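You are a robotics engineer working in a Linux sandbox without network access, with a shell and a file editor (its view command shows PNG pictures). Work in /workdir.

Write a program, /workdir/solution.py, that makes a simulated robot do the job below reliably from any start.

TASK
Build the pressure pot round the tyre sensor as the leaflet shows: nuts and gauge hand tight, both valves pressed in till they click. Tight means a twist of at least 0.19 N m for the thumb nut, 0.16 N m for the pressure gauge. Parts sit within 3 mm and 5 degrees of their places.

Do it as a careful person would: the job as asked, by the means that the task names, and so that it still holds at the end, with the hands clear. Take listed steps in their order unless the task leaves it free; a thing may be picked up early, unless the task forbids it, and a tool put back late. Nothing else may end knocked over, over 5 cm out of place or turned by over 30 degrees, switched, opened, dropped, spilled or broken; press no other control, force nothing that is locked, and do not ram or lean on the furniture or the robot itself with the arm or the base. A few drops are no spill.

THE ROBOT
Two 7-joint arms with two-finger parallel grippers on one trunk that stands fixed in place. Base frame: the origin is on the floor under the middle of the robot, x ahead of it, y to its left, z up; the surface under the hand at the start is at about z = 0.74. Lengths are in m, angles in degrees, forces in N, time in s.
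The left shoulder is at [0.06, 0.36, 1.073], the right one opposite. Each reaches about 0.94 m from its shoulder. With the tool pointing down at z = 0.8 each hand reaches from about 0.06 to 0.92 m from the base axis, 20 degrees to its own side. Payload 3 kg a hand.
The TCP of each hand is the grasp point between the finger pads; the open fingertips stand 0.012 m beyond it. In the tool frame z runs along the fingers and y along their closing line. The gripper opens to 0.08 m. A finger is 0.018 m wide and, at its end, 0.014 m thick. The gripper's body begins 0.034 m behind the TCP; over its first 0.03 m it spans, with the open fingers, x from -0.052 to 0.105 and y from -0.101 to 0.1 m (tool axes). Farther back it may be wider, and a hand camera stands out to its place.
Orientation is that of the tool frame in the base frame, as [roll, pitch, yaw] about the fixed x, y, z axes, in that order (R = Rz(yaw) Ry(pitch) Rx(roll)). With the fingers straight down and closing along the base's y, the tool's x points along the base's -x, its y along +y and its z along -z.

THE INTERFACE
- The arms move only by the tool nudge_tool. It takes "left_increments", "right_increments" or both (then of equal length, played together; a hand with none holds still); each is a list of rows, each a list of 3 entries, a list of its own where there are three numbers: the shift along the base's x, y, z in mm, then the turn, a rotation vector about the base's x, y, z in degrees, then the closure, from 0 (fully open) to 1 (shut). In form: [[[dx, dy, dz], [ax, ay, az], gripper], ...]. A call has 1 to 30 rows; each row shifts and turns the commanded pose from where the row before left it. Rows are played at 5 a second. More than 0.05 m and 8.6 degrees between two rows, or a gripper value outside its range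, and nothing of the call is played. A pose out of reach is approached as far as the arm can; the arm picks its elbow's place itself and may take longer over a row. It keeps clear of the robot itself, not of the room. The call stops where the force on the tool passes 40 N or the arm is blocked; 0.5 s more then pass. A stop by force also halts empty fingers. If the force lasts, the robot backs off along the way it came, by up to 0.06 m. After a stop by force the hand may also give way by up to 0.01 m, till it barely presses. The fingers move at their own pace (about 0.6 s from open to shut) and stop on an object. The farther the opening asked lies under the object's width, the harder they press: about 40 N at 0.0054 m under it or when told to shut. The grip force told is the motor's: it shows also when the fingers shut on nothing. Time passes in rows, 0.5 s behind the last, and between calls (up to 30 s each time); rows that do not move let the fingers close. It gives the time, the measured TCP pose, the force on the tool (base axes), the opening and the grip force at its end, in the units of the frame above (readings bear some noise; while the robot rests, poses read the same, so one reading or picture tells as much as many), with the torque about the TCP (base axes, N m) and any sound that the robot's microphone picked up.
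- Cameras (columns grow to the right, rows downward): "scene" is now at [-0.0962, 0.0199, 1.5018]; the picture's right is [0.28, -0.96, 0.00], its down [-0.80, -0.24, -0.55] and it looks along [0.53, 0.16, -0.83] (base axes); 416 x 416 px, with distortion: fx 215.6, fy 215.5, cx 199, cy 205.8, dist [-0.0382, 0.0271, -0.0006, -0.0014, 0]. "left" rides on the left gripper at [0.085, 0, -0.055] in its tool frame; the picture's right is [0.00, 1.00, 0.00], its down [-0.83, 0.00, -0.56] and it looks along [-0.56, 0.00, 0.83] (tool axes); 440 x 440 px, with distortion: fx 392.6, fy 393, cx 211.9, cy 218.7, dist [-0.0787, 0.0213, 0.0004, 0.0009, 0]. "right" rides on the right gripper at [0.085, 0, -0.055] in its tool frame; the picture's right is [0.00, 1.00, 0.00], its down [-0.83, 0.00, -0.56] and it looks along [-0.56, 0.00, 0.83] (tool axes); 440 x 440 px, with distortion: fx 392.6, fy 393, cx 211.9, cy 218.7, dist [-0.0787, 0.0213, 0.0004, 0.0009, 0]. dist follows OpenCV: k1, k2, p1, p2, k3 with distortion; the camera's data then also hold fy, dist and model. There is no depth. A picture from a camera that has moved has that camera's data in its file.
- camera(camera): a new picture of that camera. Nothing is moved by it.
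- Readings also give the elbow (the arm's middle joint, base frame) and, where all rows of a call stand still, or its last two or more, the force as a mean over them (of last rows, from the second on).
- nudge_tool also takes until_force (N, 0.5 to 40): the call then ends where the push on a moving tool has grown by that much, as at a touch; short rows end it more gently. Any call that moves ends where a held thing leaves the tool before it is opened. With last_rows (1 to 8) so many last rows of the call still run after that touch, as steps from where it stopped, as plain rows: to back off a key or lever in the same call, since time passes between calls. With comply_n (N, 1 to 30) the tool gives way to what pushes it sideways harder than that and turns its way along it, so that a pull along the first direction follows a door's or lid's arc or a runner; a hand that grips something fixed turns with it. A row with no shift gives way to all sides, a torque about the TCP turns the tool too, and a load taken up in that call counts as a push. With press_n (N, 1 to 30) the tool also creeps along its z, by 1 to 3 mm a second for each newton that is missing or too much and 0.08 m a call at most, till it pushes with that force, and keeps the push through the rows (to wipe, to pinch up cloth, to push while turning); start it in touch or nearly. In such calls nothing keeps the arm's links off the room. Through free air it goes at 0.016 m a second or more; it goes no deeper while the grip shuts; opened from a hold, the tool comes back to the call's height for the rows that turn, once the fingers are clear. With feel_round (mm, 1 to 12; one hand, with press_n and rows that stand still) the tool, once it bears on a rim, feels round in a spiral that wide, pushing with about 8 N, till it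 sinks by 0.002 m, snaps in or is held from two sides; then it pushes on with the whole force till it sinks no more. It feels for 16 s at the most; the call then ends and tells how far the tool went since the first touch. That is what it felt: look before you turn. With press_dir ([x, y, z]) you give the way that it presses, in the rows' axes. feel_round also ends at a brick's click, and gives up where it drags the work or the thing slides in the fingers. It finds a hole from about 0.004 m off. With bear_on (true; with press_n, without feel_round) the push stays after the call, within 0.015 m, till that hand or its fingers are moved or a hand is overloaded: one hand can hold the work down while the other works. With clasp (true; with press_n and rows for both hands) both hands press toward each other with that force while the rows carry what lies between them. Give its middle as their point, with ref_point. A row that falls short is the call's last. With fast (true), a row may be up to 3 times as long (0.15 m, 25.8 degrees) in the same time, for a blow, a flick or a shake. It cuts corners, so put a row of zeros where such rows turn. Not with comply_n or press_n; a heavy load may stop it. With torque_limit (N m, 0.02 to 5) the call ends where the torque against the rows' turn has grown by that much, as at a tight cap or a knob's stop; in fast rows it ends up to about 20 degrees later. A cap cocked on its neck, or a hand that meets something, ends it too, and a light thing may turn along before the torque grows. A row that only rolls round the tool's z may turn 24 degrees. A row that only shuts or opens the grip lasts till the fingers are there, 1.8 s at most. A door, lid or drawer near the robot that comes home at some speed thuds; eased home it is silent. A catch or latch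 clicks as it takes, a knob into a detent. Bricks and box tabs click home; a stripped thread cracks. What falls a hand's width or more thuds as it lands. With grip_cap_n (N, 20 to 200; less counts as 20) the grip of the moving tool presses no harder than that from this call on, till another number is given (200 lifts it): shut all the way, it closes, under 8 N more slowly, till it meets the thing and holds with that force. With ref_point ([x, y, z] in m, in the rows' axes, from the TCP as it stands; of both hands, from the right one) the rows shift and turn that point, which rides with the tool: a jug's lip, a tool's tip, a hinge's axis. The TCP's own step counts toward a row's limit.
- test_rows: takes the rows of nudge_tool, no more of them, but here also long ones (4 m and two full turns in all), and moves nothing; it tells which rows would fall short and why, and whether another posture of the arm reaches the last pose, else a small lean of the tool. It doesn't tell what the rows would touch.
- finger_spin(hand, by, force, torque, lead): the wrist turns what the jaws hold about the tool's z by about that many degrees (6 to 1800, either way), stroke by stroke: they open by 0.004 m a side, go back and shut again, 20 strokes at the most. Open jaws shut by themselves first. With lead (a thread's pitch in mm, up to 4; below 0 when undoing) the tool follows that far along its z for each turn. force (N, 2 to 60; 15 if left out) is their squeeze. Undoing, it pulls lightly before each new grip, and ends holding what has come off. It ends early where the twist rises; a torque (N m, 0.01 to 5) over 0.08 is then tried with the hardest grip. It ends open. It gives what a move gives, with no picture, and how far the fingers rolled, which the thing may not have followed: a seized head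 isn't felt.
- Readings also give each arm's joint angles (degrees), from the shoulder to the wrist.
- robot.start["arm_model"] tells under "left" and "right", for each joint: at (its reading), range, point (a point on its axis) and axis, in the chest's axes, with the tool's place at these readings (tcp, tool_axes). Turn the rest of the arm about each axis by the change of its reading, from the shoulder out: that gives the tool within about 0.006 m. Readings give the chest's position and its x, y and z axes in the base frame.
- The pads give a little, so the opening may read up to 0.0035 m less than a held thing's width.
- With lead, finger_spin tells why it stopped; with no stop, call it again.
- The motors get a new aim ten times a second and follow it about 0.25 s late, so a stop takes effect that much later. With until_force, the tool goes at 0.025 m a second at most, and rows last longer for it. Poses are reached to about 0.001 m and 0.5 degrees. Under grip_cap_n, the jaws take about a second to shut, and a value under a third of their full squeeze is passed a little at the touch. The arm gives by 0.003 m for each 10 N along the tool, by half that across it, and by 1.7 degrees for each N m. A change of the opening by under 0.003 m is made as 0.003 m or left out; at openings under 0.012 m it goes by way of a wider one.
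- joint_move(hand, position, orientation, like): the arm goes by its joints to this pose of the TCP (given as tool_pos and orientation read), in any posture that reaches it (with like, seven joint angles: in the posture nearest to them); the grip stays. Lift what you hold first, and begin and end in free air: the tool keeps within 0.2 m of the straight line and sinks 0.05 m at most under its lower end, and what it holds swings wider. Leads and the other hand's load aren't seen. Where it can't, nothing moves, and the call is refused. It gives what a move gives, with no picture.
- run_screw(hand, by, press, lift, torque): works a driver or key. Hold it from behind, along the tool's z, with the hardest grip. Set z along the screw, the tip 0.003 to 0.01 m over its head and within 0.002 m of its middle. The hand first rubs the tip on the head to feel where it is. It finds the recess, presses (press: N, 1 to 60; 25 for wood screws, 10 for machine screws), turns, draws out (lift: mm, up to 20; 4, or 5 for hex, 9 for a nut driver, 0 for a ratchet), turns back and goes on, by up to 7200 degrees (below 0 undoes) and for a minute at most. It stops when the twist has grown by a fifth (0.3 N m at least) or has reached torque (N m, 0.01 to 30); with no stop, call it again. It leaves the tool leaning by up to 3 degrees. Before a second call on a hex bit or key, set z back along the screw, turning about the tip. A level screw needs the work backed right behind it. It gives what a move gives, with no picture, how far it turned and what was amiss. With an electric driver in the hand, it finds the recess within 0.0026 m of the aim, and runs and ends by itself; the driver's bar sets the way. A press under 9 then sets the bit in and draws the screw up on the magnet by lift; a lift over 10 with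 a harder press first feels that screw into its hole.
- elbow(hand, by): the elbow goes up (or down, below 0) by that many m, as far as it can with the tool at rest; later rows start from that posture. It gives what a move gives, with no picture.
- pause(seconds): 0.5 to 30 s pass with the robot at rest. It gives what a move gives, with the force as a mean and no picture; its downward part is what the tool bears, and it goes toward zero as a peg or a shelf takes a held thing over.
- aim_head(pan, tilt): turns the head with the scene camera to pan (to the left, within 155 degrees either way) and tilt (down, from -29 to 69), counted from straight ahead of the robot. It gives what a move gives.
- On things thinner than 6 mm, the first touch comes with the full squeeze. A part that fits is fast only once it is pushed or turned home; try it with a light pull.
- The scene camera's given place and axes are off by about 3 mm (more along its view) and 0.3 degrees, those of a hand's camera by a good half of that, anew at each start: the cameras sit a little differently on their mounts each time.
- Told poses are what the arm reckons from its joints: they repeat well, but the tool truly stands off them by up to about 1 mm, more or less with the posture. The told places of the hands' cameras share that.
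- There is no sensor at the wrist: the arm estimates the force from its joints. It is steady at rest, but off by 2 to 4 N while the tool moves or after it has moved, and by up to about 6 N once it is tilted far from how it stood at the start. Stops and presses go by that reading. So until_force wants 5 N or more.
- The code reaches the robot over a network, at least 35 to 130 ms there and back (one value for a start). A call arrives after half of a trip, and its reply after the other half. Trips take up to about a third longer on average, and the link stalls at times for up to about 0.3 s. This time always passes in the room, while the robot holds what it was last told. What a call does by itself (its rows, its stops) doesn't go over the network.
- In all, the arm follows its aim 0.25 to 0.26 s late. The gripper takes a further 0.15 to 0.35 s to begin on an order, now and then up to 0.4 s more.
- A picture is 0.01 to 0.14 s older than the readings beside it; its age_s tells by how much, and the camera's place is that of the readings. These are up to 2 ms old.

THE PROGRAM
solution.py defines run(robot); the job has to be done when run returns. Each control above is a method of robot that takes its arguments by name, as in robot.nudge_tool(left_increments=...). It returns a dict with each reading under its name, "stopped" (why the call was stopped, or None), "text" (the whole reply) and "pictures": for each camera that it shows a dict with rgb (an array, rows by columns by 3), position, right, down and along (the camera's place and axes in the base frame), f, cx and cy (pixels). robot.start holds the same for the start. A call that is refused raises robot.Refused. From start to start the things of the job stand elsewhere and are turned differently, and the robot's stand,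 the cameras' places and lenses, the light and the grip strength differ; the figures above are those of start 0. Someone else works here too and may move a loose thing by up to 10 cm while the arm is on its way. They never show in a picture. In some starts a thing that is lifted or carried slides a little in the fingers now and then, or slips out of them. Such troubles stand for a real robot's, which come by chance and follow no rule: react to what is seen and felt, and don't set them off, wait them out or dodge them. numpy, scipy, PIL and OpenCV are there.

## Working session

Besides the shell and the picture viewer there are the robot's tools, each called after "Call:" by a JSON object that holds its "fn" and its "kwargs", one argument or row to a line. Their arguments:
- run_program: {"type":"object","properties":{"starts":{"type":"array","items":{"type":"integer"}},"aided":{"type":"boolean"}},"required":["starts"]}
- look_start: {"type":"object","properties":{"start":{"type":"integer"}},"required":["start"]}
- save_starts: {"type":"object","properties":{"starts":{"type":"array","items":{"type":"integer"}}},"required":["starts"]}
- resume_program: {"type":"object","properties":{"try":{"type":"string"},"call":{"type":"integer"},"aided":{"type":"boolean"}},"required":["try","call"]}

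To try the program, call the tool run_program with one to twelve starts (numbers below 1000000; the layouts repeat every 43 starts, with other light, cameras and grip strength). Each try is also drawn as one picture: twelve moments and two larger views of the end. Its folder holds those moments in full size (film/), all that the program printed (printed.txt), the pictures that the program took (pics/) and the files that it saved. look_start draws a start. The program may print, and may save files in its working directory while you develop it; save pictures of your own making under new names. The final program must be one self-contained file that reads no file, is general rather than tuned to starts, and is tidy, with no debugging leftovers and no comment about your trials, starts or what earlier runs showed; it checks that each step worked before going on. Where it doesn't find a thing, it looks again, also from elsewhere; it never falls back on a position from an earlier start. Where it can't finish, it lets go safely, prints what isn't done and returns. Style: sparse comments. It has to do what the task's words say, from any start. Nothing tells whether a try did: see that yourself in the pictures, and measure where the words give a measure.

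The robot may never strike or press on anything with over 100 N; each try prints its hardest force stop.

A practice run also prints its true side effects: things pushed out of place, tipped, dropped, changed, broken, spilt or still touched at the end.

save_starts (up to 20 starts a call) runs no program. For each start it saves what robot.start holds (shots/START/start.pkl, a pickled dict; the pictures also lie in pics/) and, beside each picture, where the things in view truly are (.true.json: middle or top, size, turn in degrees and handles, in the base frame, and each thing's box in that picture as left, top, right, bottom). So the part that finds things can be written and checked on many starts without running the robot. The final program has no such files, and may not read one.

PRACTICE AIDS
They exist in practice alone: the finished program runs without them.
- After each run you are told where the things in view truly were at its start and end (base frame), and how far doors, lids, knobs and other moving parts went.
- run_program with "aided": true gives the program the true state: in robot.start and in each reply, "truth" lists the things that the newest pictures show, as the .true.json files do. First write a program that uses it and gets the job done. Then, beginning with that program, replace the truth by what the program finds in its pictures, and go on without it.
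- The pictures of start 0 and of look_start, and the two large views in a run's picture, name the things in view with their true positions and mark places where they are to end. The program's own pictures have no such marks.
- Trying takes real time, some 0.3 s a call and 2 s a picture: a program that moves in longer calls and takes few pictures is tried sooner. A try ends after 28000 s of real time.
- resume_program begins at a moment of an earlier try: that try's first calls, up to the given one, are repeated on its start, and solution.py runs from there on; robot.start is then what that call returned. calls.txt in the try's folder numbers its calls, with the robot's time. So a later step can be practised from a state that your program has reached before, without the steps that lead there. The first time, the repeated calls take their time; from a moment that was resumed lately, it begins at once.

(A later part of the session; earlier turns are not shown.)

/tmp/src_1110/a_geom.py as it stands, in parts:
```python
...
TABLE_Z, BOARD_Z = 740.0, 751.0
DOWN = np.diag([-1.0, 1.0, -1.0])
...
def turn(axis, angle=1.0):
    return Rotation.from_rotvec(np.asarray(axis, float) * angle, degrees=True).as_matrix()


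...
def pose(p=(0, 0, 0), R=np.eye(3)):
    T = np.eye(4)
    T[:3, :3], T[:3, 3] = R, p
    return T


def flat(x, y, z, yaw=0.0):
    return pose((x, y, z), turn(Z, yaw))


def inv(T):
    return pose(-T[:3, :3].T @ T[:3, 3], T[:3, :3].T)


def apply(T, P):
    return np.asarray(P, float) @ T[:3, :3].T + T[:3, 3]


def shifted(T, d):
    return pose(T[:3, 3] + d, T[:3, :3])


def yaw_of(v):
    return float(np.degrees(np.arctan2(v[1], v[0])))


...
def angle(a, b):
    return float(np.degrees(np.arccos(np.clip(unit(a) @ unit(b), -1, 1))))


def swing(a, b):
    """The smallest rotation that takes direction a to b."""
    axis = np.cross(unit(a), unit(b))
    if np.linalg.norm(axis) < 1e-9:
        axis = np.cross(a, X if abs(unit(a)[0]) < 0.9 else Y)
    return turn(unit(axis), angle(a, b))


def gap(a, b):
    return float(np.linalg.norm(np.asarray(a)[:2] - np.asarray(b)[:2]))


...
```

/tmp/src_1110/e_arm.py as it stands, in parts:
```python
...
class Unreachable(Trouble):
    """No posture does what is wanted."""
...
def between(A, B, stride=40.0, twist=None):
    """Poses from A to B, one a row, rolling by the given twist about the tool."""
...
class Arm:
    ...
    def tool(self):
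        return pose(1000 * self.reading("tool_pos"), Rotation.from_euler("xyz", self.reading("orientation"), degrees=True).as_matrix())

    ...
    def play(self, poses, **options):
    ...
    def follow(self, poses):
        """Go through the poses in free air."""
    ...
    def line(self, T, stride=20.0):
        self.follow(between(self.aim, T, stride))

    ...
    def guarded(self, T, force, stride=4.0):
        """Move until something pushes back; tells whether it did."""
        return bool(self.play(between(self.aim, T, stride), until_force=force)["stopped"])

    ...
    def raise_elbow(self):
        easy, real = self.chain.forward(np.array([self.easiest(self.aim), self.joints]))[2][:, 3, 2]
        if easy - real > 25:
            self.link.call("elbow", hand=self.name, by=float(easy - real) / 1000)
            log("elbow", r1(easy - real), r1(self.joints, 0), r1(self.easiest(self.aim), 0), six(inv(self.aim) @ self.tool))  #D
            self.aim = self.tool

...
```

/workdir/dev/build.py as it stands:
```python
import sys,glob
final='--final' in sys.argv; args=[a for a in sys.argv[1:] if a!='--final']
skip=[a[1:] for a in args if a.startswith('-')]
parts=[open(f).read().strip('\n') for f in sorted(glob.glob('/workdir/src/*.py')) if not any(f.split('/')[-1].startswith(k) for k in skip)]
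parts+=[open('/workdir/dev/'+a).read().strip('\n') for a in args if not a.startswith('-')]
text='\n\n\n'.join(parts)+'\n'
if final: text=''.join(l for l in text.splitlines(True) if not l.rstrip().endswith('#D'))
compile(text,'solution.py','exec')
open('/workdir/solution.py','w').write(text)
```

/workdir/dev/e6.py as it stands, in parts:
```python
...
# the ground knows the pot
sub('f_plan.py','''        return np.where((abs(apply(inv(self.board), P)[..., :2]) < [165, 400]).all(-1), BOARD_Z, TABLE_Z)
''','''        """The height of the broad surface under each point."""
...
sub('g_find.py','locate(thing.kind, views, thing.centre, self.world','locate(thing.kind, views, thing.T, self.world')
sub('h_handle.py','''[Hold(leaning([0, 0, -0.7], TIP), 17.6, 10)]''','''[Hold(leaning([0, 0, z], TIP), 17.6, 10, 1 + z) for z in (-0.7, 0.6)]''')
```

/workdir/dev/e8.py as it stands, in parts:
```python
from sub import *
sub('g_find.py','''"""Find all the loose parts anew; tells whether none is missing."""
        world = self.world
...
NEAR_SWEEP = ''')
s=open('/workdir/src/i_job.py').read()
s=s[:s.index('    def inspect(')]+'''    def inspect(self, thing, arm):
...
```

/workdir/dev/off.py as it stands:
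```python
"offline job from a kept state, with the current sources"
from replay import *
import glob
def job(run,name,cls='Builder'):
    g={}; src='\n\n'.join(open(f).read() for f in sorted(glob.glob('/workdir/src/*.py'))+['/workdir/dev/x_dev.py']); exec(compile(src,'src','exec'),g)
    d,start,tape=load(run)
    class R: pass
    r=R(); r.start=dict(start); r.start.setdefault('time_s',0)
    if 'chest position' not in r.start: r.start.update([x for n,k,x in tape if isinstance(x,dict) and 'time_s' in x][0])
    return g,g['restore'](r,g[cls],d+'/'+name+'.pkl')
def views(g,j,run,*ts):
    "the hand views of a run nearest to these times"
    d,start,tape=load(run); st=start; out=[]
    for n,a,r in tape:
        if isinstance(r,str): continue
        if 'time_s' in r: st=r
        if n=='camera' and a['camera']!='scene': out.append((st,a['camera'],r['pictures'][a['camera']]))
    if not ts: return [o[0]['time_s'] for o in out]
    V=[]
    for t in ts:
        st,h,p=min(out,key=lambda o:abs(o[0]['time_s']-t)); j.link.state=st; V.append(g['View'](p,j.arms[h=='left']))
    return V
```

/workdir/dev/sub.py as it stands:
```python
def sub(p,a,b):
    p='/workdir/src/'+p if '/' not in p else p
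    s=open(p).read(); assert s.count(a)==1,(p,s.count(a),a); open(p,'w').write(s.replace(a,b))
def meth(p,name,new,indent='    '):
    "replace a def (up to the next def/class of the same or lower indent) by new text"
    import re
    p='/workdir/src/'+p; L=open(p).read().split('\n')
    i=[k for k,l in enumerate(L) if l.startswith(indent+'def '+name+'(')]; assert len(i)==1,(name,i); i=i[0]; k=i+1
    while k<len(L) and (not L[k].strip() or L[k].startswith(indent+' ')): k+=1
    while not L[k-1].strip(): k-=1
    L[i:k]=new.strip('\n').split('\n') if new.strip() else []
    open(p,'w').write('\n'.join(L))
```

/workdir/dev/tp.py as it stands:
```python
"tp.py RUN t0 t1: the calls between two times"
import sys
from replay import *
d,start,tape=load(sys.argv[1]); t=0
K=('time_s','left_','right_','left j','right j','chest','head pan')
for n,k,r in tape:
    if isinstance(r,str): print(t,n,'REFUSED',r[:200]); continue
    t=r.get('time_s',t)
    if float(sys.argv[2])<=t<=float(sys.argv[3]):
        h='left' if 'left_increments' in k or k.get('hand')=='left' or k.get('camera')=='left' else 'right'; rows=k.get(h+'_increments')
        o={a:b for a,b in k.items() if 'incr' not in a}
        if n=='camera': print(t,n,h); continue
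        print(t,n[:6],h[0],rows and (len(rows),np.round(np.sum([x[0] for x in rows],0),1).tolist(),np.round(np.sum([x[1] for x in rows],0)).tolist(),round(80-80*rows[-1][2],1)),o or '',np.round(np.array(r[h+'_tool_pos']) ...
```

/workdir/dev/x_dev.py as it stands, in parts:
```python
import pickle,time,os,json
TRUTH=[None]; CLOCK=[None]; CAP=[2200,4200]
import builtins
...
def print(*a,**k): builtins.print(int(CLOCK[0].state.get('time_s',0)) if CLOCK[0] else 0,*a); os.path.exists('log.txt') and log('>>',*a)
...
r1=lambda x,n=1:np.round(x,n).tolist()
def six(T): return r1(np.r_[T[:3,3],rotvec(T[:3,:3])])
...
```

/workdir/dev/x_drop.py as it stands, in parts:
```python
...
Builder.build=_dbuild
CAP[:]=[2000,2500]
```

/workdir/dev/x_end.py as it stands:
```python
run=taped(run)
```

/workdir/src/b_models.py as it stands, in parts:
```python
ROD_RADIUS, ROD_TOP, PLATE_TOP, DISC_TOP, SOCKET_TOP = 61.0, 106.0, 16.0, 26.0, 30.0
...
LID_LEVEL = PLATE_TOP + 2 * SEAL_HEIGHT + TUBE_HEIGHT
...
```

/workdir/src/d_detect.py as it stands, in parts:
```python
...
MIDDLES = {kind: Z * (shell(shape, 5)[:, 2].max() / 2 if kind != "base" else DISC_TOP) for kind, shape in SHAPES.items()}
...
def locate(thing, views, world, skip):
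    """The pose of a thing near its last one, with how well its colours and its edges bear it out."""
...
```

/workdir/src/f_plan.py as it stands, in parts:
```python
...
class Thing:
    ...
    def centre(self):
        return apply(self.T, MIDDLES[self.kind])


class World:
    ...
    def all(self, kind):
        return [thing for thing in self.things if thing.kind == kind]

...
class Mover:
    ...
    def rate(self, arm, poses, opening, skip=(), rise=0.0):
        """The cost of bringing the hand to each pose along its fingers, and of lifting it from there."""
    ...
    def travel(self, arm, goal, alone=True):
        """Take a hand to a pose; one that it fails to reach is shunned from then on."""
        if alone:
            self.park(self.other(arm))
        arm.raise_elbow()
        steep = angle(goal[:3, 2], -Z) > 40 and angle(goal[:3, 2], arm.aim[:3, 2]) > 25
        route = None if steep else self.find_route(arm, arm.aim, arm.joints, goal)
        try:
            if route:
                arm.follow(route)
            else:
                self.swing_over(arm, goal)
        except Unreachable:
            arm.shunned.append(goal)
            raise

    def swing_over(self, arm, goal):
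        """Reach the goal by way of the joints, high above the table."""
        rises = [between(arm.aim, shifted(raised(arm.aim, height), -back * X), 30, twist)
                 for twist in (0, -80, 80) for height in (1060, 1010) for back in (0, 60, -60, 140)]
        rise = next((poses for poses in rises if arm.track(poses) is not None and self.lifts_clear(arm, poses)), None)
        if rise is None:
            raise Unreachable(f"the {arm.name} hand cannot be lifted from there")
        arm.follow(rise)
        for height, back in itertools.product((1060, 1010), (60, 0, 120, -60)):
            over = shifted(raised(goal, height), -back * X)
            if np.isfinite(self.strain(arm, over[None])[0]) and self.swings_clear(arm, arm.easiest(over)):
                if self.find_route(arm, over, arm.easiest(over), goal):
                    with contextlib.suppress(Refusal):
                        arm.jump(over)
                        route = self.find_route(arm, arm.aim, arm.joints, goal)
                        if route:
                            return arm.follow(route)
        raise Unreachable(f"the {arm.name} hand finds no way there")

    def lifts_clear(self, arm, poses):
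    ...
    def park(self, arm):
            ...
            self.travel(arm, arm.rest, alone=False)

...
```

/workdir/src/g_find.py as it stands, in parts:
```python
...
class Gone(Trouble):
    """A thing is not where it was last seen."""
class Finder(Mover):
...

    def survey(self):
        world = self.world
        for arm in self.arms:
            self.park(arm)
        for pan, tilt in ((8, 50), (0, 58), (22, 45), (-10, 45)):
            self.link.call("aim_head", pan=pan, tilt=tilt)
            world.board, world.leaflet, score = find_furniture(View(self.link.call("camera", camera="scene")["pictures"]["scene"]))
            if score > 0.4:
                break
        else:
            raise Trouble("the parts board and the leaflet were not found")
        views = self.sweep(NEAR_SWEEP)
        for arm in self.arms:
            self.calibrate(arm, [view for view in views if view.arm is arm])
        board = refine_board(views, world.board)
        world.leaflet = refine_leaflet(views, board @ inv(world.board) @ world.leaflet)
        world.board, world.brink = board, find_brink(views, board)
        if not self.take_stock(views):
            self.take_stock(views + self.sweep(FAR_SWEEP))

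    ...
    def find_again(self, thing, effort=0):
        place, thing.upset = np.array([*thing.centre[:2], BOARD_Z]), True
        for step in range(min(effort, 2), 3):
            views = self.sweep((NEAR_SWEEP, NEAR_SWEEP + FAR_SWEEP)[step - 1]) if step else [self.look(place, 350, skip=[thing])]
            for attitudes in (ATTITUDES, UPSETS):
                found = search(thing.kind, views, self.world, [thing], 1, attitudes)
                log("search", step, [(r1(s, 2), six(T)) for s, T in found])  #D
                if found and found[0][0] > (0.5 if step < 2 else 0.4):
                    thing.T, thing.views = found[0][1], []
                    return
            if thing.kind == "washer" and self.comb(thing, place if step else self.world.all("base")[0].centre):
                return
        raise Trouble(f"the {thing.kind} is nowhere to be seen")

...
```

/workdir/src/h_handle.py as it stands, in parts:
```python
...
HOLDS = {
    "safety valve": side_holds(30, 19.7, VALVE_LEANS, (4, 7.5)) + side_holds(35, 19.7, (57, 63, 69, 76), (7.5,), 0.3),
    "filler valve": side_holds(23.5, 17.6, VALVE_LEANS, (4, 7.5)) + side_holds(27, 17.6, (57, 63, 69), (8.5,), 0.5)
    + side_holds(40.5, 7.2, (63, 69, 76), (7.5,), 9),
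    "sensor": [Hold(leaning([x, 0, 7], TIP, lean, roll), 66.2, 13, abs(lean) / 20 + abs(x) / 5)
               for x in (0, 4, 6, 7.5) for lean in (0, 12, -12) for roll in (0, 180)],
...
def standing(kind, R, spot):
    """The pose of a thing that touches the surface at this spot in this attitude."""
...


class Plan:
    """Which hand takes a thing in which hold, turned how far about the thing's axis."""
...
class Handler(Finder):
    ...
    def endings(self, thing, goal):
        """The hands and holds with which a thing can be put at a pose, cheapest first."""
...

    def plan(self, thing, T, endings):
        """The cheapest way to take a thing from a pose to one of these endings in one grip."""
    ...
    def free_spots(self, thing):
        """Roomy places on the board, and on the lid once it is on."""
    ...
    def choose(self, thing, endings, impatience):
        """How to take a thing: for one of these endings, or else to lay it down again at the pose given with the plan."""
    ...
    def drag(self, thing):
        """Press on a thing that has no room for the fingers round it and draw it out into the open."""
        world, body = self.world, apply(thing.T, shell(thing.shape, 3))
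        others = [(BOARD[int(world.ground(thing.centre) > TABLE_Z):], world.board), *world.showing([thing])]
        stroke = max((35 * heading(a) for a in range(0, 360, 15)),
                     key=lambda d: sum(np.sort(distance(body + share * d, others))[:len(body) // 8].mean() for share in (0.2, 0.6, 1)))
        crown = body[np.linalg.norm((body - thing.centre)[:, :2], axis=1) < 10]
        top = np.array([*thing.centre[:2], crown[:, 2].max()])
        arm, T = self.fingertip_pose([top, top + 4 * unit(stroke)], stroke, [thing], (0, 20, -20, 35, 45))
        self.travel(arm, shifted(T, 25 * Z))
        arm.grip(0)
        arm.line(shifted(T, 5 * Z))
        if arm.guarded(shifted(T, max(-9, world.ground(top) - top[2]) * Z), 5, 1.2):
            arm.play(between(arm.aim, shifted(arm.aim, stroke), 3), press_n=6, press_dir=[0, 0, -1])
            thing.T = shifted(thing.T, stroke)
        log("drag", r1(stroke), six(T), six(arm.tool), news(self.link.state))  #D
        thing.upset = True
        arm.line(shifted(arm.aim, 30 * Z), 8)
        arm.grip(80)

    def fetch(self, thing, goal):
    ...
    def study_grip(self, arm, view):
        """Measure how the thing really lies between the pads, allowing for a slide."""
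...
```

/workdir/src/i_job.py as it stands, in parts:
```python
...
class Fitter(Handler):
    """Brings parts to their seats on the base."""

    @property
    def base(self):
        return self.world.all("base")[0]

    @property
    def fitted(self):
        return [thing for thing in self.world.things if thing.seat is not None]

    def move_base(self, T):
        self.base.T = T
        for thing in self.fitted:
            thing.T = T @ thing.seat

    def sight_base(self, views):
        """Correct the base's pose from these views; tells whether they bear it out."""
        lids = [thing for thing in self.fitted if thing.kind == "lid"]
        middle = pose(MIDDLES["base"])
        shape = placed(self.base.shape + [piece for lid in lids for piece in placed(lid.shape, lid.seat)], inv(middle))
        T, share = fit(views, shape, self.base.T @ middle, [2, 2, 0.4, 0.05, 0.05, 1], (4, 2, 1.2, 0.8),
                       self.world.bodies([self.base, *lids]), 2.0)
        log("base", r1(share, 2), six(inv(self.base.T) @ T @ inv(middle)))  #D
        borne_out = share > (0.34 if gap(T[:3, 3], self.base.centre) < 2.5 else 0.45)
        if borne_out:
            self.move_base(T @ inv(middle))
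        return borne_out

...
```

```bash
cd /workdir/dev; export PYTHONPATH=.:$PYTHONPATH; cat > /tmp/e4.py <<'EOF'
from sub import *
sub('f_plan.py','''            if route:
                arm.follow(route)
            else:
                self.swing_over(arm, goal)
        except Unreachable:
''','''            if route:
                arm.follow(route)
            elif not self.swing_over(arm, goal):
                if goal is not arm.rest:
                    self.park(arm)
                    arm.raise_elbow()
                if not self.swing_over(arm, goal):
                    raise Unreachable(f"the {arm.name} hand finds no way there")
        except Unreachable:
''')
sub('f_plan.py','''"""Reach the goal by way of the joints, high above the table."""''','''"""Reach the goal by way of the joints, high above the table; tells whether there was a way."""''')
sub('f_plan.py','''                            return arm.follow(route)
        raise Unreachable(f"the {arm.name} hand finds no way there")
''','''                            arm.follow(route)
                            return True
        return False
''')
sub('h_handle.py','''        arm.line(shifted(arm.aim, 30 * Z), 8)

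    def release''','''        start = arm.aim
        if thing.centre[2] < BOARD_Z + LID_LEVEL or gap(thing.centre, self.base.centre) > 110:
            arm.line(shifted(start, 30 * Z), 8)
        elif arm.guarded(shifted(start, 30 * Z), 14):
            arm.play(between(arm.aim, start, 4))
            self.release(arm, hold.gape)
            raise Gone(f"the {thing.kind} is caught on the pot")

    def release''')
sub('i_job.py','''    @property
    def base(self):
        return self.world.all("base")[0]

''','')
sub('g_find.py','''    def survey(self):''','''    @property
    def base(self):
        return self.world.all("base")[0]

    def survey(self):''')
sub('g_find.py','''self.world.all("base")[0].centre''','''self.base.centre''')
EOF
python3 /tmp/e4.py; cat > /tmp/h3.py <<'EOF'
from off import *
import time
R='042_start11'
g,j=job(R,'k06_step'); globals().update({k:v for k,v in g.items() if k not in('job','run','views')})
print([t for t in views(g,j,R) if 690<t<910])
lid=j.world.all('lid')[0]; lid.upset=True
for pair in ((736,738),(748,750),(785,787)):
    lid.T=flat(636,40,759,70); V=views(g,j,R,*pair); t=time.time(); T,c,e=locate(lid,V,j.world,[lid]); print(pair,six(T),'tilt',r1(angle(T[:3,2],Z)),r1(c,2),r1(e,2),r1(time.time()-t))
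R='042_start5'
g,j=job(R,'k02_gaveup'); globals().update({k:v for k,v in g.items() if k not in('job','run','views')})
print([t for t in views(g,j,R) if 690<t<1000])
th=j.world.all('sensor')[0]; th.upset=True
for pair,p in (((727,729),(570,7,782)),((742.8,745.1),(568,7,781)),((782,784),(556,23,778)),((840,842),(491,200,754)),((945,947),(467,225,754)),((689,691),(484,209,751))):
    th.T=pose(p); V=views(g,j,R,*pair); t=time.time(); T,c,e=locate(th,V,j.world,[th]); print(pair,six(T),'tilt',r1(angle(T[:3,2],Z)),r1(c,2),r1(e,2),r1(time.time()-t))
R='042_start34'
g,j=job(R,'k06_step'); globals().update({k:v for k,v in g.items() if k not in('job','run','views')})
for t in (925,927.4,929.4):
    V=views(g,j,R,t)[0]; arm=V.arm; arm.held=j.world.all('lid')[0]; arm.hold=inv(HOLDS['lid'][0].tool); t0=time.time(); j.study_grip(arm,V); print(six(arm.hold@HOLDS['lid'][0].tool),r1(time.time()-t0))
EOF
OFFLINE=1 python3 /tmp/h3.py
```

```text
0 REPLAY OFF right [-129.3, 265.0, 63.2, -0.1, -0.1, 0.3]
0 REPLAY OFF left [-81.0, 130.0, -119.2, -0.0, 5.1, -0.0]
0 [695.1, 697.0, 702.7, 724.5, 726.5, 728.5, 736.4, 738.2, 747.3, 749.0, 750.7, 764.1, 766.0, 768.7, 771.2, 776.4, 778.2, 780.1, 781.9, 785.3, 787.2, 800.8, 802.7, 805.4, 808.0, 814.7, 816.5, 818.5, 820.2, 821.8, 824.0, 826.2, 829.5, 835.9, 840.6, 842.6, 845.2, 847.5, 849.8, 853.6, 855.4, 868.4, 889.2, 891.2, 893.6, 901.9, 903.7]
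way up 0.59 0.62 0.68
738 (736, 738) [635.3, 40.3, 767.0, 9.2, 14.8, 69.0] tilt 16.4 0.95 0.62 10.4
way up 0.61 0.66 0.71
750 (748, 750) [635.1, 40.1, 767.0, 9.4, 14.8, 69.0] tilt 16.5 0.94 0.66 9.6
way up 0.59 0.65 0.71
787 (785, 787) [635.4, 40.1, 766.8, -24.5, 1.0, -168.9] tilt 16.4 0.95 0.65 10.3
0 REPLAY OFF right [-173.0, 221.0, 62.6, 0.0, 0.1, 0.0]
0 REPLAY OFF left [-5.9, -228.4, -187.0, -7.9, 0.0, -179.8]
0 [691.4, 694.4, 715.3, 717.5, 720.0, 722.7, 726.5, 729.3, 733.5, 735.5, 742.8, 745.1, 748.1, 761.3, 763.0, 775.9, 778.6, 782.5, 784.9, 789.4, 793.8, 799.5, 801.8, 811.5, 825.0, 839.9, 842.3, 852.7, 867.0, 868.9, 912.2, 914.2, 921.3, 923.3, 927.1, 944.5, 947.7, 960.1, 972.4, 991.4, 994.6]
way up 0.03 0.5 0.75
729 (727, 729) [568.0, 6.5, 795.1, 152.3, 90.2, 16.3] tilt 169.2 0.75 0.75 20.8
way up 0.07 0.4 0.6
745 (742.8, 745.1) [565.9, 6.8, 794.1, 152.0, 90.6, 16.8] tilt 168.9 0.69 0.6 20.8
way up 0.05 0.47 0.72
784 (782, 784) [553.0, 23.3, 791.4, 178.6, 0.0, 19.0] tilt 167.9 0.8 0.72 22.4
way up 0.04 0.53 0.77
842 (840, 842) [488.9, 198.9, 766.8, -170.4, -45.3, -17.3] tilt 168.4 0.87 0.77 22.0
way up 0.04 0.54 0.81
947 (945, 947) [464.2, 225.2, 766.9, 178.5, 0.1, 17.8] tilt 168.6 0.86 0.81 21.9
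way up 0.96 0.75 0.71
691 (689, 691) [483.9, 208.8, 750.7, -0.5, -0.0, -0.6] tilt 0.5 0.79 0.75 21.6
0 REPLAY OFF right [-240.4, 166.7, 44.0, -0.3, 0.2, 0.1]
0 REPLAY OFF left [48.4, -146.8, -112.3, -5.2, 3.0, -120.0]
grip 0.7 [0.6, 0.0, -0.3, 0.0, -0.9, -0.4] 30.4
925 [0.6, 0.0, -0.3, 0.4, -0.8, -54.4] 0.3
grip 0.67 [0.6, 0.0, -0.3, 0.0, -0.9, -0.4] 30.4
927 [0.6, 0.0, -0.3, 0.5, -0.8, -54.4] 0.3
grip 0.67 [0.6, 0.0, -0.3, 0.0, -0.9, -0.4] 30.4
929 [0.6, 0.0, -0.3, 0.5, -0.8, -54.4] 0.3
```

```bash
cd /workdir/dev; export PYTHONPATH=.:$PYTHONPATH; cat > /tmp/h4.py <<'EOF'
from off import *
import time
R='042_start5'
g,j=job(R,'k02_gaveup'); globals().update({k:v for k,v in g.items() if k not in('job','run','views')})
th=j.world.all('sensor')[0]; th.upset=True
goal=j.base.T@pose((-6,0,DISC_TOP)); E=j.endings(th,goal)
for p,r in (((464.2, 225.2, 766.9),(178.5, 0.1, 17.8)),((488.9, 198.9, 766.8),(-170.4, -45.3, -17.3)),((553.0, 23.3, 791.4),(178.6, 0.0, 19.0)),((568.0, 6.5, 795.1),(152.3, 90.2, 16.3))):
    th.T=pose(p,turn(r)); print('----')
    for k in range(3):
        t=time.time(); plan,final=j.choose(th,E,k)
        if not plan.arm: print('none'); break
        print(plan.arm.name,r1(plan.cost),'w',plan.hold.width,'take lean',r1(angle((th.T@plan.hold.tool)[:3,2],-Z)),'final',final is not None and (r1(angle(final[:3,2],Z)),'stem z',r1(final[2,0],2),r1(final[:3,3]),'lean',r1(angle((final@plan.hold.tool)[:3,2],-Z))),r1(time.time()-t))
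        if final is None: break
        a=angle(final[:3,2],Z)
        if a<45: th.T=standing('sensor',turn(Z,yaw_of(final[:3,0])),np.r_[final[:2,3],BOARD_Z])
        elif a<115:
            Rr=swing(final[:3,2],final[:3,2]*[1,1,0])@final[:3,:3]; th.T=standing('sensor',Rr,np.r_[apply(final,MIDDLES['sensor'])[:2],BOARD_Z])
        else: print('falls back'); break
EOF
OFFLINE=1 python3 /tmp/h4.py
```

```text
0 REPLAY OFF right [-173.0, 221.0, 62.6, 0.0, 0.1, 0.0]
0 REPLAY OFF left [-5.9, -228.4, -187.0, -7.9, 0.0, -179.8]
0 ----
restage inf 33.8 [464.2, 225.2, 766.9, 178.5, 0.1, 17.8]
0 right 33.8 w 66.2 take lean 11.4 final (120.0, 'stem z', -0.86, [477.8, 199.1, 805.2], 'lean', 60.0) 7.2
0 falls back
0 ----
restage inf 33.8 [488.9, 198.9, 766.8, -170.4, -45.3, -17.3]
0 right 33.8 w 66.2 take lean 8.4 final (120.0, 'stem z', 0.87, [471.4, 216.7, 770.1], 'lean', 40.0) 7.5
0 falls back
0 ----
restage inf inf [553.0, 23.3, 791.4, 178.6, 0.0, 19.0]
0 none
0 ----
restage inf 27.2 [568.0, 6.5, 795.1, 152.3, 90.2, 16.3]
0 right 27.2 w 29.2 take lean 54.7 final (80.0, 'stem z', -0.17, [497.2, 190.5, 784.2], 'lean', 40.0) 4.3
restage inf 15.6 [497.3, 190.4, 784.7, 51.9, -99.8, -107.3]
0 left 15.6 w 29.2 take lean 70.3 final (0.0, 'stem z', 0.0, [463.8, 224.3, 750.9], 'lean', 20.0) 1.1
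0 right 5.9 w 66.2 take lean 0.0 final False 0.1
```

```bash
cd /workdir/dev; export PYTHONPATH=.:$PYTHONPATH; cat > /tmp/e5.py <<'EOF'
from sub import *
meth('h_handle.py','plan_shift','''
    def plan_shift(self, thing, takes):
        """The cheapest of these grips for just taking a thing out into the open, as low and upright as may be, and its pose there."""
        tools = [turn(Z, yaw) @ turn(Y, lean) @ DOWN for yaw in range(0, 360, 45) for lean in range(-40, 61, 10)]
        kind, best, final = thing.kind, Plan(), None
        for take, spot in itertools.product(sorted(takes, key=lambda take: take.cost)[:60], self.free_spots(thing)[:2]):
            poses = np.array([standing(kind, R @ take.hold.tool[:3, :3].T, spot + 6 * Z * (kind == "washer")) for R in tools])
            total = take.cost + np.array([abs(angle(T[:3, 2], Z) - 90 * ("valve" in kind)) / 2 + (apply(T, MIDDLES[kind]) - spot)[2] for T in poses])
            live = np.flatnonzero(total < best.cost)
            if len(live):
                total = total[live] + self.rate(take.arm, poses[live] @ take.hold.tool, take.hold.width + 6, [thing], 25)
                if total.min() < best.cost:
                    best, final = Plan(total.min(), take.arm, take.hold, take.spin), poses[live[total.argmin()]]
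        return best, final
''')
EOF
python3 /tmp/e5.py; OFFLINE=1 python3 /tmp/h4.py
```

```text
0 REPLAY OFF right [-173.0, 221.0, 62.6, 0.0, 0.1, 0.0]
0 REPLAY OFF left [-5.9, -228.4, -187.0, -7.9, 0.0, -179.8]
0 ----
restage inf 74.8 [464.2, 225.2, 766.9, 178.5, 0.1, 17.8]
0 right 74.8 w 66.2 take lean 8.6 final (110.0, 'stem z', 0.94, [476.9, 199.1, 769.1], 'lean', 50.0) 4.3
restage inf 60.2 [476.2, 199.1, 765.5, 127.3, -0.0, 127.3]
0 right 60.2 w 66.2 take lean 30.0 final (80.0, 'stem z', 0.98, [472.4, 215.7, 765.3], 'lean', 40.0) 5.2
restage inf 30.6 [472.5, 215.6, 765.5, -35.2, -84.9, -35.2]
0 left 30.6 w 66.2 take lean 50.0 final (10.0, 'stem z', 0.17, [487.0, 200.7, 753.4], 'lean', 30.0) 5.4
0 ----
restage inf 68.7 [488.9, 198.9, 766.8, -170.4, -45.3, -17.3]
0 left 68.7 w 66.2 take lean 28.4 final (90.0, 'stem z', 1.0, [455.0, 233.1, 765.5], 'lean', 50.0) 3.7
restage inf 58.7 [455.0, 233.1, 765.5, 100.8, -41.8, 100.8]
0 left 58.7 w 66.2 take lean 30.0 final (70.0, 'stem z', 0.94, [488.6, 210.8, 764.6], 'lean', 50.0) 5.2
restage inf 60.9 [488.6, 211.5, 765.5, 69.3, -69.3, 69.3]
0 left 60.9 w 66.2 take lean 30.0 final (70.0, 'stem z', 0.94, [455.5, 232.6, 764.6], 'lean', 50.0) 5.0
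0 ----
restage inf inf [553.0, 23.3, 791.4, 178.6, 0.0, 19.0]
0 none
0 ----
restage inf 82.6 [568.0, 6.5, 795.1, 152.3, 90.2, 16.3]
0 right 82.6 w 29.2 take lean 54.7 final (80.0, 'stem z', -0.17, [497.2, 190.5, 784.2], 'lean', 40.0) 2.2
restage inf 15.6 [497.3, 190.4, 784.7, 51.9, -99.8, -107.3]
0 left 15.6 w 29.2 take lean 70.3 final (0.0, 'stem z', 0.0, [463.8, 224.3, 750.9], 'lean', 20.0) 1.1
0 right 5.9 w 66.2 take lean 0.0 final False 0.1
```

```bash
cd /workdir/dev; export PYTHONPATH=.:$PYTHONPATH; cat > /tmp/e5.py <<'EOF'
from sub import *
sub('h_handle.py','''            total = take.cost + np.array([abs(angle(T[:3, 2], Z) - 90 * ("valve" in kind)) / 2 + (apply(T, MIDDLES[kind]) - spot)[2] for T in poses])
''','''            total = take.cost + 25 * np.maximum(poses[:, 0, 2], 0) + [
                abs(angle(T[:3, 2], Z) - 90 * ("valve" in kind)) / 2 + (apply(T, MIDDLES[kind]) - spot)[2] for T in poses]
''')
sub('h_handle.py','''        """The cheapest of these grips for just taking a thing out into the open, as low and upright as may be, and its pose there."""''',
'''        """The cheapest of these grips for just taking a thing out into the open, and its pose there:
        as low and upright as may be, and with its top not turned away from the robot."""''')
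EOF
python3 /tmp/e5.py; sed -i 's/for k in range(3)/for k in range(4)/' /tmp/h4.py; OFFLINE=1 python3 /tmp/h4.py
```

```text
0 REPLAY OFF right [-173.0, 221.0, 62.6, 0.0, 0.1, 0.0]
0 REPLAY OFF left [-5.9, -228.4, -187.0, -7.9, 0.0, -179.8]
0 ----
restage inf 74.9 [464.2, 225.2, 766.9, 178.5, 0.1, 17.8]
0 left 74.9 w 66.2 take lean 8.6 final (110.0, 'stem z', 0.94, [488.6, 210.8, 769.1], 'lean', 50.0) 4.1
restage inf 61.7 [488.6, 211.5, 765.5, 69.3, -69.3, 69.3]
0 left 61.7 w 66.2 take lean 30.0 final (80.0, 'stem z', 0.98, [476.0, 224.3, 765.3], 'lean', 40.0) 4.9
restage inf 36.0 [476.2, 224.3, 765.5, -0.0, -90.0, -0.0]
0 left 36.0 w 66.2 take lean 50.0 final (14.1, 'stem z', 0.17, [488.6, 202.2, 758.3], 'lean', 30.0) 5.3
0 left 5.8 w 66.2 take lean 0.0 final False 0.1
0 ----
restage inf 70.1 [488.9, 198.9, 766.8, -170.4, -45.3, -17.3]
0 left 70.1 w 66.2 take lean 28.4 final (100.0, 'stem z', 0.98, [476.0, 224.3, 767.6], 'lean', 40.0) 3.4
restage inf 36.0 [476.2, 224.3, 765.5, 0.0, -90.0, 0.0]
0 left 36.0 w 66.2 take lean 50.0 final (14.1, 'stem z', 0.17, [488.6, 202.2, 758.3], 'lean', 30.0) 5.1
0 left 5.8 w 66.2 take lean 0.0 final False 0.0
0 ----
restage inf inf [553.0, 23.3, 791.4, 178.6, 0.0, 19.0]
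0 none
0 ----
restage inf 82.6 [568.0, 6.5, 795.1, 152.3, 90.2, 16.3]
0 right 82.6 w 29.2 take lean 54.7 final (80.0, 'stem z', -0.17, [497.2, 190.5, 784.2], 'lean', 40.0) 2.1
restage inf 15.6 [497.3, 190.4, 784.7, 51.9, -99.8, -107.3]
0 left 15.6 w 29.2 take lean 70.3 final (0.0, 'stem z', 0.0, [463.8, 224.3, 750.9], 'lean', 20.0) 1.0
0 right 5.9 w 66.2 take lean 0.0 final False 0.1
```

```bash
cd /workdir/dev; sed -i 's/CAP=\[2200,4200\]/CAP=[2200,2700]/' x_dev.py; sed -i 's/CAP\[:\]=\[2000,2500\]/CAP[:]=[2000,1500]/' x_drop.py; python3 build.py x_dev.py x_end.py
```

```text
(no output)
```

Call:
{"fn": "run_program", "kwargs": {
  "starts": [122,126,107,119]
}}

```text
start 122: the program ran to its end; ended at 1700 s after 726 calls; force stops 0; side effects: none; picture: runs/043_start122/film.png
truly, at the start (base frame, m): pot base middle [0.636, 0.041, 0.804], turned -89.0 degrees; sealed tyre sensor middle [0.536, 0.172, 0.764], turned 168.0 degrees; rubber seal middle [0.723, 0.373, 0.761], turned -89.0 degrees; pot tube middle [0.721, 0.228, 0.778], turned -89.0 degrees; rubber seal middle [0.573, 0.37, 0.761], turned -89.0 degrees; pot lid middle [0.737, -0.146, 0.773], turned -89.0 degrees; thick washer middle [0.613, -0.109, 0.76], turned -89.0 degrees; thick washer middle [0.615, -0.164, 0.76], turned -89.0 degrees; thick washer middle [0.616, -0.219, 0.76], turned -89.0 degrees; thumb nut middle [0.796, -0.039, 0.758], turned 32.0 degrees; thumb nut middle [0.594, -0.069, 0.758], turned 175.0 degrees; thumb nut middle [0.501, -0.247, 0.758], turned -30.0 degrees; pressure gauge middle [0.747, -0.286, 0.776], turned -89.0 degrees; filler valve middle [0.518, -0.434, 0.749], turned -95.0 degrees; safety valve middle [0.5, -0.189, 0.76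], turned -12.0 degrees; beige parts board middle [0.645, 0.042, 0.753], turned -89.0 degrees
truly, at the end (base frame, m): pot base middle [0.637, 0.041, 0.804], turned -89.0 degrees; sealed tyre sensor middle [0.658, 0.042, 0.79], turned -89.0 degrees; rubber seal middle [0.646, 0.041, 0.769], turned -93.0 degrees; pot tube middle [0.647, 0.042, 0.799], turned -27.0 degrees; rubber seal middle [0.644, 0.042, 0.829], turned -130.0 degrees; pot lid middle [0.643, 0.034, 0.846], turned 152.0 degrees; thick washer middle [0.616, -0.012, 0.841], turned -84.0 degrees; thick washer middle [0.707, 0.043, 0.841], turned -20.0 degrees; thick washer middle [0.614, 0.094, 0.841], turned -66.0 degrees; thumb nut middle [0.614, 0.094, 0.85], turned -155.0 degrees; thumb nut middle [0.617, -0.012, 0.85], turned 115.0 degrees; pressure gauge middle [0.647, 0.041, 0.87], turned 42.0 degrees; filler valve middle [0.567, 0.095, 0.793], turned 115.0 degrees; safety valve middle [0.569, -0.015, 0.788], turned 141.0 degrees
111 safety valve: the safety valve does not stand in its socket
1518 nut: tightened with 0.39 N m
1533 nut: tightened with 0.45 N m
1557 nut: tightened with 0.38 N m
1696 gauge: tightened with 0.25 N m
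1700 The pot is built.

start 126: the program ran to its end; ended at 1699 s after 666 calls; force stops 0; side effects: none; picture: runs/043_start126/film.png
truly, at the start (base frame, m): pot base middle [0.508, 0.107, 0.804], turned -90.0 degrees; sealed tyre sensor middle [0.372, 0.273, 0.764], turned 155.0 degrees; rubber seal middle [0.602, 0.437, 0.761], turned -90.0 degrees; pot tube middle [0.616, 0.264, 0.778], turned 92.0 degrees; rubber seal middle [0.452, 0.437, 0.761], turned -90.0 degrees; pot lid middle [0.607, -0.083, 0.773], turned -90.0 degrees; thumb nut middle [0.658, 0.121, 0.758], turned -78.0 degrees; thumb nut middle [0.374, -0.251, 0.758], turned 11.0 degrees; thumb nut middle [0.341, -0.026, 0.752], turned -85.0 degrees; pressure gauge middle [0.614, -0.223, 0.776], turned -90.0 degrees; filler valve middle [0.388, -0.298, 0.759], turned -90.0 degrees; safety valve middle [0.366, 0.08, 0.76], turned 158.0 degrees; beige parts board middle [0.518, 0.107, 0.753], turned -90.0 degrees; pressure pot leaflet middle [0.842, 0.103, 0.873], turned -89.0 degrees
truly, at the end (base frame, m): pot base middle [0.508, 0.107, 0.804], turned -90.0 degrees; pot tube middle [0.518, 0.107, 0.799], turned -131.0 degrees; rubber seal middle [0.518, 0.107, 0.769], turned -148.0 degrees; pot lid middle [0.526, 0.106, 0.846], turned -91.0 degrees; thick washer middle [0.486, 0.054, 0.841], turned -143.0 degrees; thumb nut middle [0.488, 0.16, 0.85], turned 53.0 degrees; thumb nut middle [0.487, 0.054, 0.85], turned 110.0 degrees; pressure gauge middle [0.517, 0.107, 0.87], turned 131.0 degrees; filler valve middle [0.44, 0.162, 0.793], turned -167.0 degrees; safety valve middle [0.439, 0.052, 0.788], turned -138.0 degrees
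1191 nut: the right hand finds no way there
1507 nut: tightened with 0.28 N m
1523 nut: tightened with 0.32 N m
1545 nut: tightened with 0.29 N m
1695 gauge: tightened with 0.25 N m
1699 The pot is built.

start 107: the program ran to its end; ended at 838 s after 521 calls; force stops 0; side effects: pot relief on the floor; picture: runs/043_start107/film.png
truly, at the start (base frame, m): pot base middle [0.453, 0.047, 0.804], turned -89.0 degrees; sealed tyre sensor middle [0.313, 0.209, 0.764], turned 29.0 degrees; rubber seal middle [0.545, 0.377, 0.761], turned -89.0 degrees; pot tube middle [0.577, 0.233, 0.778], turned -93.0 degrees; rubber seal middle [0.395, 0.376, 0.761], turned -89.0 degrees; pot lid middle [0.553, -0.143, 0.773], turned -89.0 degrees; thumb nut middle [0.337, 0.06, 0.758], turned 79.0 degrees; thumb nut middle [0.365, -0.293, 0.758], turned -90.0 degrees; pressure gauge middle [0.561, -0.282, 0.776], turned -89.0 degrees; safety valve middle [0.293, 0.012, 0.757], turned -176.0 degrees; pressure pot leaflet middle [0.753, 0.024, 0.873], turned -90.0 degrees; beige parts board middle [0.463, 0.047, 0.753], turned -89.0 degrees
truly, at the end (base frame, m): pot base middle [0.453, 0.047, 0.804], turned -89.0 degrees; sealed tyre sensor middle [0.313, 0.209, 0.764], turned 29.0 degrees; rubber seal middle [0.545, 0.377, 0.761], turned -89.0 degrees; pot tube middle [0.577, 0.233, 0.778], turned -93.0 degrees; rubber seal middle [0.395, 0.376, 0.761], turned -89.0 degrees; pot lid middle [0.553, -0.143, 0.773], turned -89.0 degrees; thick washer middle [0.43, -0.214, 0.76], turned -89.0 degrees; thumb nut middle [0.337, 0.06, 0.758], turned 79.0 degrees; thumb nut middle [0.365, -0.293, 0.758], turned -90.0 degrees; pressure gauge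 middle [0.561, -0.282, 0.776], turned -89.0 degrees; filler valve middle [0.41, -0.308, 0.76], turned 81.0 degrees
113 safety valve: the safety valve slipped out of the fingers
187 safety valve: the safety valve is nowhere to be seen
293 safety valve: the safety valve is nowhere to be seen
399 safety valve: the safety valve is nowhere to be seen
507 safety valve: the safety valve is nowhere to be seen
620 safety valve: the safety valve is nowhere to be seen
730 safety valve: the safety valve is nowhere to be seen
834 safety valve: the safety valve is nowhere to be seen
834 Stopped: the safety valve could not be fitted.
838 Not done: safety valve, filler valve, sensor, seal, tube, seal, lid, washer, washer, washer, nut, nut, nut, nut (tightening), nut (tightening), nut (tightening), gauge, gauge (tightening).

start 119: the program ran to its end; ended at 1673 s after 702 calls; force stops 0; side effects: none; picture: runs/043_start119/film.png
truly, at the start (base frame, m): pot base middle [0.555, 0.14, 0.804], turned -90.0 degrees; sealed tyre sensor middle [0.402, 0.355, 0.764], turned -177.0 degrees; rubber seal middle [0.65, 0.47, 0.761], turned -90.0 degrees; pot tube middle [0.645, 0.325, 0.778], turned -90.0 degrees; rubber seal middle [0.5, 0.47, 0.761], turned -90.0 degrees; pot lid middle [0.653, -0.05, 0.773], turned -90.0 degrees; thick washer middle [0.53, -0.01, 0.76], turned -90.0 degrees; thick washer middle [0.53, -0.065, 0.76], turned -90.0 degrees; thick washer middle [0.53, -0.12, 0.76], turned -90.0 degrees; thumb nut middle [0.507, 0.025, 0.758], turned 1.0 degrees; thumb nut middle [0.671, 0.11, 0.758], turned 166.0 degrees; thumb nut middle [0.417, -0.063, 0.758], turned 124.0 degrees; pressure gauge middle [0.66, -0.19, 0.776], turned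 -90.0 degrees; filler valve middle [0.417, -0.138, 0.76], turned 123.0 degrees; safety valve middle [0.473, -0.27, 0.753], turned -93.0 degrees; beige parts board middle [0.565, 0.14, 0.753], turned -90.0 degrees
truly, at the end (base frame, m): pot base middle [0.554, 0.14, 0.804], turned -90.0 degrees; pot tube middle [0.563, 0.14, 0.799], turned -63.0 degrees; rubber seal middle [0.563, 0.14, 0.769], turned -149.0 degrees; pot lid middle [0.56, 0.147, 0.846], turned 29.0 degrees; thick washer middle [0.532, 0.087, 0.841], turned -50.0 degrees; thumb nut middle [0.532, 0.087, 0.85], turned 57.0 degrees; pressure gauge middle [0.563, 0.14, 0.87], turned 156.0 degrees; safety valve middle [0.485, 0.085, 0.788], turned -180.0 degrees
1469 nut: tightened with 0.47 N m
1490 nut: tightened with 0.39 N m
1521 nut: tightened with 0.29 N m
1666 gauge: tightened with 0.30 N m
1672 The pot is built.
```

```bash
cd /workdir/dev; head -30 ../runs/043_start107/log.txt | cut -c1-200; python3 tp.py 043_start107 60 125 | cut -c1-220; for s in 122 126 107 119; do ls ../runs/043_start$s/pics | grep -c png; done; ls -la --time-style=full-iso ../runs/043_start*/log.txt ../runs/043_start*/film.png ../runs/043_start*/k00_step.pkl
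```

```text
  25 leaflet 1.0 [659.1, 21.8, 740.0, -0.0, 0.0, 0.1] [658.1, 18.8, 0.0, 0.0, 0.0, 0.1]
  43 measure base 0.8 0.79 [462.8, 46.7, 750.1, -0.2, 0.2, 0.4]
  43 versus 
  43 STEP 0 safety valve
  62 measure safety valve 0.79 0.65 [308.8, 8.8, 765.2, -26.9, -116.7, -1.5]
  62 versus 
  62 restage inf 12.0 [308.8, 8.8, 765.2, -148.6, 18.6, 86.3]
  94 confirm 0.8 1.5 0.76
 103 fetched right 12.0 open 5.5 [-8.5, 0.0, 0.0, 0.0, 90.0, 0.0]
 113 heard thud
 113 >> safety valve: the safety valve slipped out of the fingers
 113 TROUBLE check_hold < play < follow < swing_over < travel
 115 heard thud, thud, thud
 120 search 0 []
 120 search 0 []
 139 search 1 []
 139 search 1 []
 159 elbow 30.2 [2.0, 28.0, 21.0, 93.0, 3.0, 93.0, 23.0] [13.0, 26.0, 8.0, 93.0, 8.0, 93.0, 19.0] [-1.1, 0.4, 0.4, 0.3, 0.2, -0.1]
 187 search 2 []
 187 search 2 []
 187 >> safety valve: the safety valve is nowhere to be seen
 187 TROUBLE find_again < recover < see_through
 197 base 0.79 [0.1, -0.3, 0.2, -0.1, 0.0, 0.0]
 214 measure safety valve 0.0 0.04 [353.7, -468.6, 740.3, -12.9, -4.1, -0.5]
 220 search 0 []
 220 search 0 []
 242 search 1 []
 242 search 1 []
 263 short [-3.5, -0.9, -0.4, 0.1, 0.1, -0.0] None
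 293 search 2 []
60.4 nudge_ l (30, [-19.6, -6.2, 73.9], [-45.0, -10.0, -210.0], 80.0)  [299.6, 6.5, 899.2] F [0.8, -1.7, -1.6] Tz 0.0 w 80.0 0.2 
62.1 nudge_ l (6, [-2.2, -0.7, -69.6], [-1.0, -0.0, -24.0], 80.0)  [296.8, 6.2, 828.8] F [-1.0, -1.2, -0.4] Tz 0.05 w 80.0 0.1 
62.1 camera left
88.7 nudge_ l (30, [63.7, 435.5, 249.6], [1.0, -12.0, 240.0], 80.0)  [359.8, 441.2, 1078.6] F [0.6, -2.3, -1.5] Tz -0.08 w 80.0 0.0 
94.8 nudge_ r (27, [-77.0, 455.4, -268.4], [-48.0, -18.0, 158.0], 80.0)  [282.6, 14.7, 811.1] F [-0.4, 0.5, 0.4] Tz 0.13 w 80.0 0.0 
94.8 camera right
96.7 nudge_ r (1, [0.0, 0.0, 0.0], [-0.0, -0.0, -0.0], 20.8)  [282.5, 14.7, 811.3] F [-0.3, 0.6, 0.2] Tz 0.07 w 20.7 0.1 
97.4 nudge_ r (1, [4.6, -1.2, -6.4], [-0.0, 1.0, 0.0], 20.8)  [287.1, 13.7, 805.3] F [-0.7, 0.4, 0.0] Tz 0.19 w 20.7 0.1 
99.8 nudge_ r (9, [15.3, -4.0, -29.0], [0.0, -0.0, 0.0], 20.8) {'until_force': 9} [302.2, 10.3, 776.3] F [-0.1, 1.3, -0.3] Tz 0.21 w 20.7 0.0 
101.2 nudge_ r (4, [1.9, -0.5, -3.5], [-0.0, 0.0, -0.0], 20.8) {'until_force': 9} [304.7, 9.9, 772.8] F [0.1, 0.6, 0.1] Tz 0.33 w 20.7 0.1 
102.3 nudge_ r (1, [0.0, 0.0, 0.0], [-0.0, -0.0, -0.0], 0.0) {'grip_cap_n': 200} [304.7, 10.0, 772.8] F [0.2, 0.7, 0.1] Tz 0.34 w 5.5 39.2 
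103.7 nudge_ r (4, [0.0, 0.0, 30.0], [-0.0, -0.0, 0.0], 0.0)  [304.4, 9.3, 803.0] F [0.3, 0.3, -1.2] Tz 0.12 w 5.5 39.0 
106.4 nudge_ r (9, [0.0, 0.0, 257.3], [-0.0, -0.0, 0.0], 0.0)  [304.1, 9.7, 1060.7] F [-0.2, 0.3, -0.8] Tz 0.17 w 5.5 39.0 
113.2 nudge_ r (21, [55.2, -449.7, 20.0], [47.0, 17.0, -159.0], 0.0)  [359.0, -440.0, 1081.3] F [-0.7, 0.8, -0.4] Tz 0.07 w 5.5 38.7 
113.8 nudge_ r (1, [0.0, 0.0, 0.0], [-0.0, -0.0, 0.0], 0.0)  [359.0, -440.1, 1081.3] F [-0.6, 0.7, -0.5] Tz 0.08 w 0.0 30.1 heard: thud | stopped in row 1 (right hand): the held thing left the tool; the commanded pose is
115.0 nudge_ r (1, [0.0, 0.0, 0.0], [0.0, 0.0, 0.0], 8.0)  [359.0, -440.0, 1081.3] F [-0.7, 0.7, -0.5] Tz 0.07 w 8.1 0.0 heard: thud, thud, thud
115.9 nudge_ r (2, [0.0, 0.0, 14.0], [-0.0, -0.0, -0.0], 8.0)  [358.9, -439.7, 1095.2] F [-0.2, 0.4, -0.4] Tz 0.18 w 8.1 0.0 
116.9 nudge_ r (2, [0.1, 0.0, 31.0], [-0.0, -0.0, -0.0], 8.0)  [359.0, -439.8, 1126.1] F [-0.3, 0.5, -0.7] Tz 0.07 w 8.1 0.1 
118.4 nudge_ r (1, [0.0, 0.0, 0.0], [0.0, 0.0, 0.0], 80.0) {'grip_cap_n': 200} [358.9, -439.7, 1126.0] F [-0.4, 0.5, -0.5] Tz 0.07 w 80.0 0.1 
120.2 nudge_ r (5, [56.9, 0.0, -118.0], [-0.0, 34.0, 0.0], 80.0)  [415.7, -439.4, 1008.3] F [-1.3, 1.2, -1.2] Tz 0.13 w 80.0 0.1 
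120.2 camera right
121.6 nudge_ r (3, [-1.9, 115.6, -20.0], [0.0, -0.0, 0.0], 80.0)  [414.1, -324.1, 987.9] F [-1.0, -0.3, -0.8] Tz 0.09 w 80.0 0.2 
121.6 camera right
123.4 nudge_ r (5, [160.0, 1.4, -0.0], [0.0, 0.0, -0.0], 80.0)  [574.0, -323.1, 987.8] F [-1.4, 0.9, -1.6] Tz -0.02 w 80.0 0.1 
123.4 camera right
141
130
230
130
-rw-r--r-- 1 agent agent 1012992 1970-01-01 00:00:00.000000000 +0000 ../runs/043_start107/film.png
-rw-r--r-- 1 agent agent    5898 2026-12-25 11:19:08.772423383 +0000 ../runs/043_start107/k00_step.pkl
-rw-r--r-- 1 agent agent    4033 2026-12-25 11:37:40.187827930 +0000 ../runs/043_start107/log.txt
-rw-r--r-- 1 agent agent  953878 1970-01-01 00:00:00.000000000 +0000 ../runs/043_start119/film.png
-rw-r--r-- 1 agent agent    5898 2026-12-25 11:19:03.048925244 +0000 ../runs/043_start119/k00_step.pkl
-rw-r--r-- 1 agent agent   15024 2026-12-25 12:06:37.435891425 +0000 ../runs/043_start119/log.txt
-rw-r--r-- 1 agent agent  954736 1970-01-01 00:00:00.000000000 +0000 ../runs/043_start122/film.png
-rw-r--r-- 1 agent agent    5898 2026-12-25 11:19:13.087612425 +0000 ../runs/043_start122/k00_step.pkl
-rw-r--r-- 1 agent agent   15394 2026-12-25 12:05:17.359888498 +0000 ../runs/043_start122/log.txt
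-rw-r--r-- 1 agent agent  994635 1970-01-01 00:00:00.000000000 +0000 ../runs/043_start126/film.png
-rw-r--r-- 1 agent agent    5898 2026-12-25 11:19:16.021828170 +0000 ../runs/043_start126/k00_step.pkl
-rw-r--r-- 1 agent agent   14098 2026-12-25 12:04:53.431887624 +0000 ../runs/043_start126/log.txt
```

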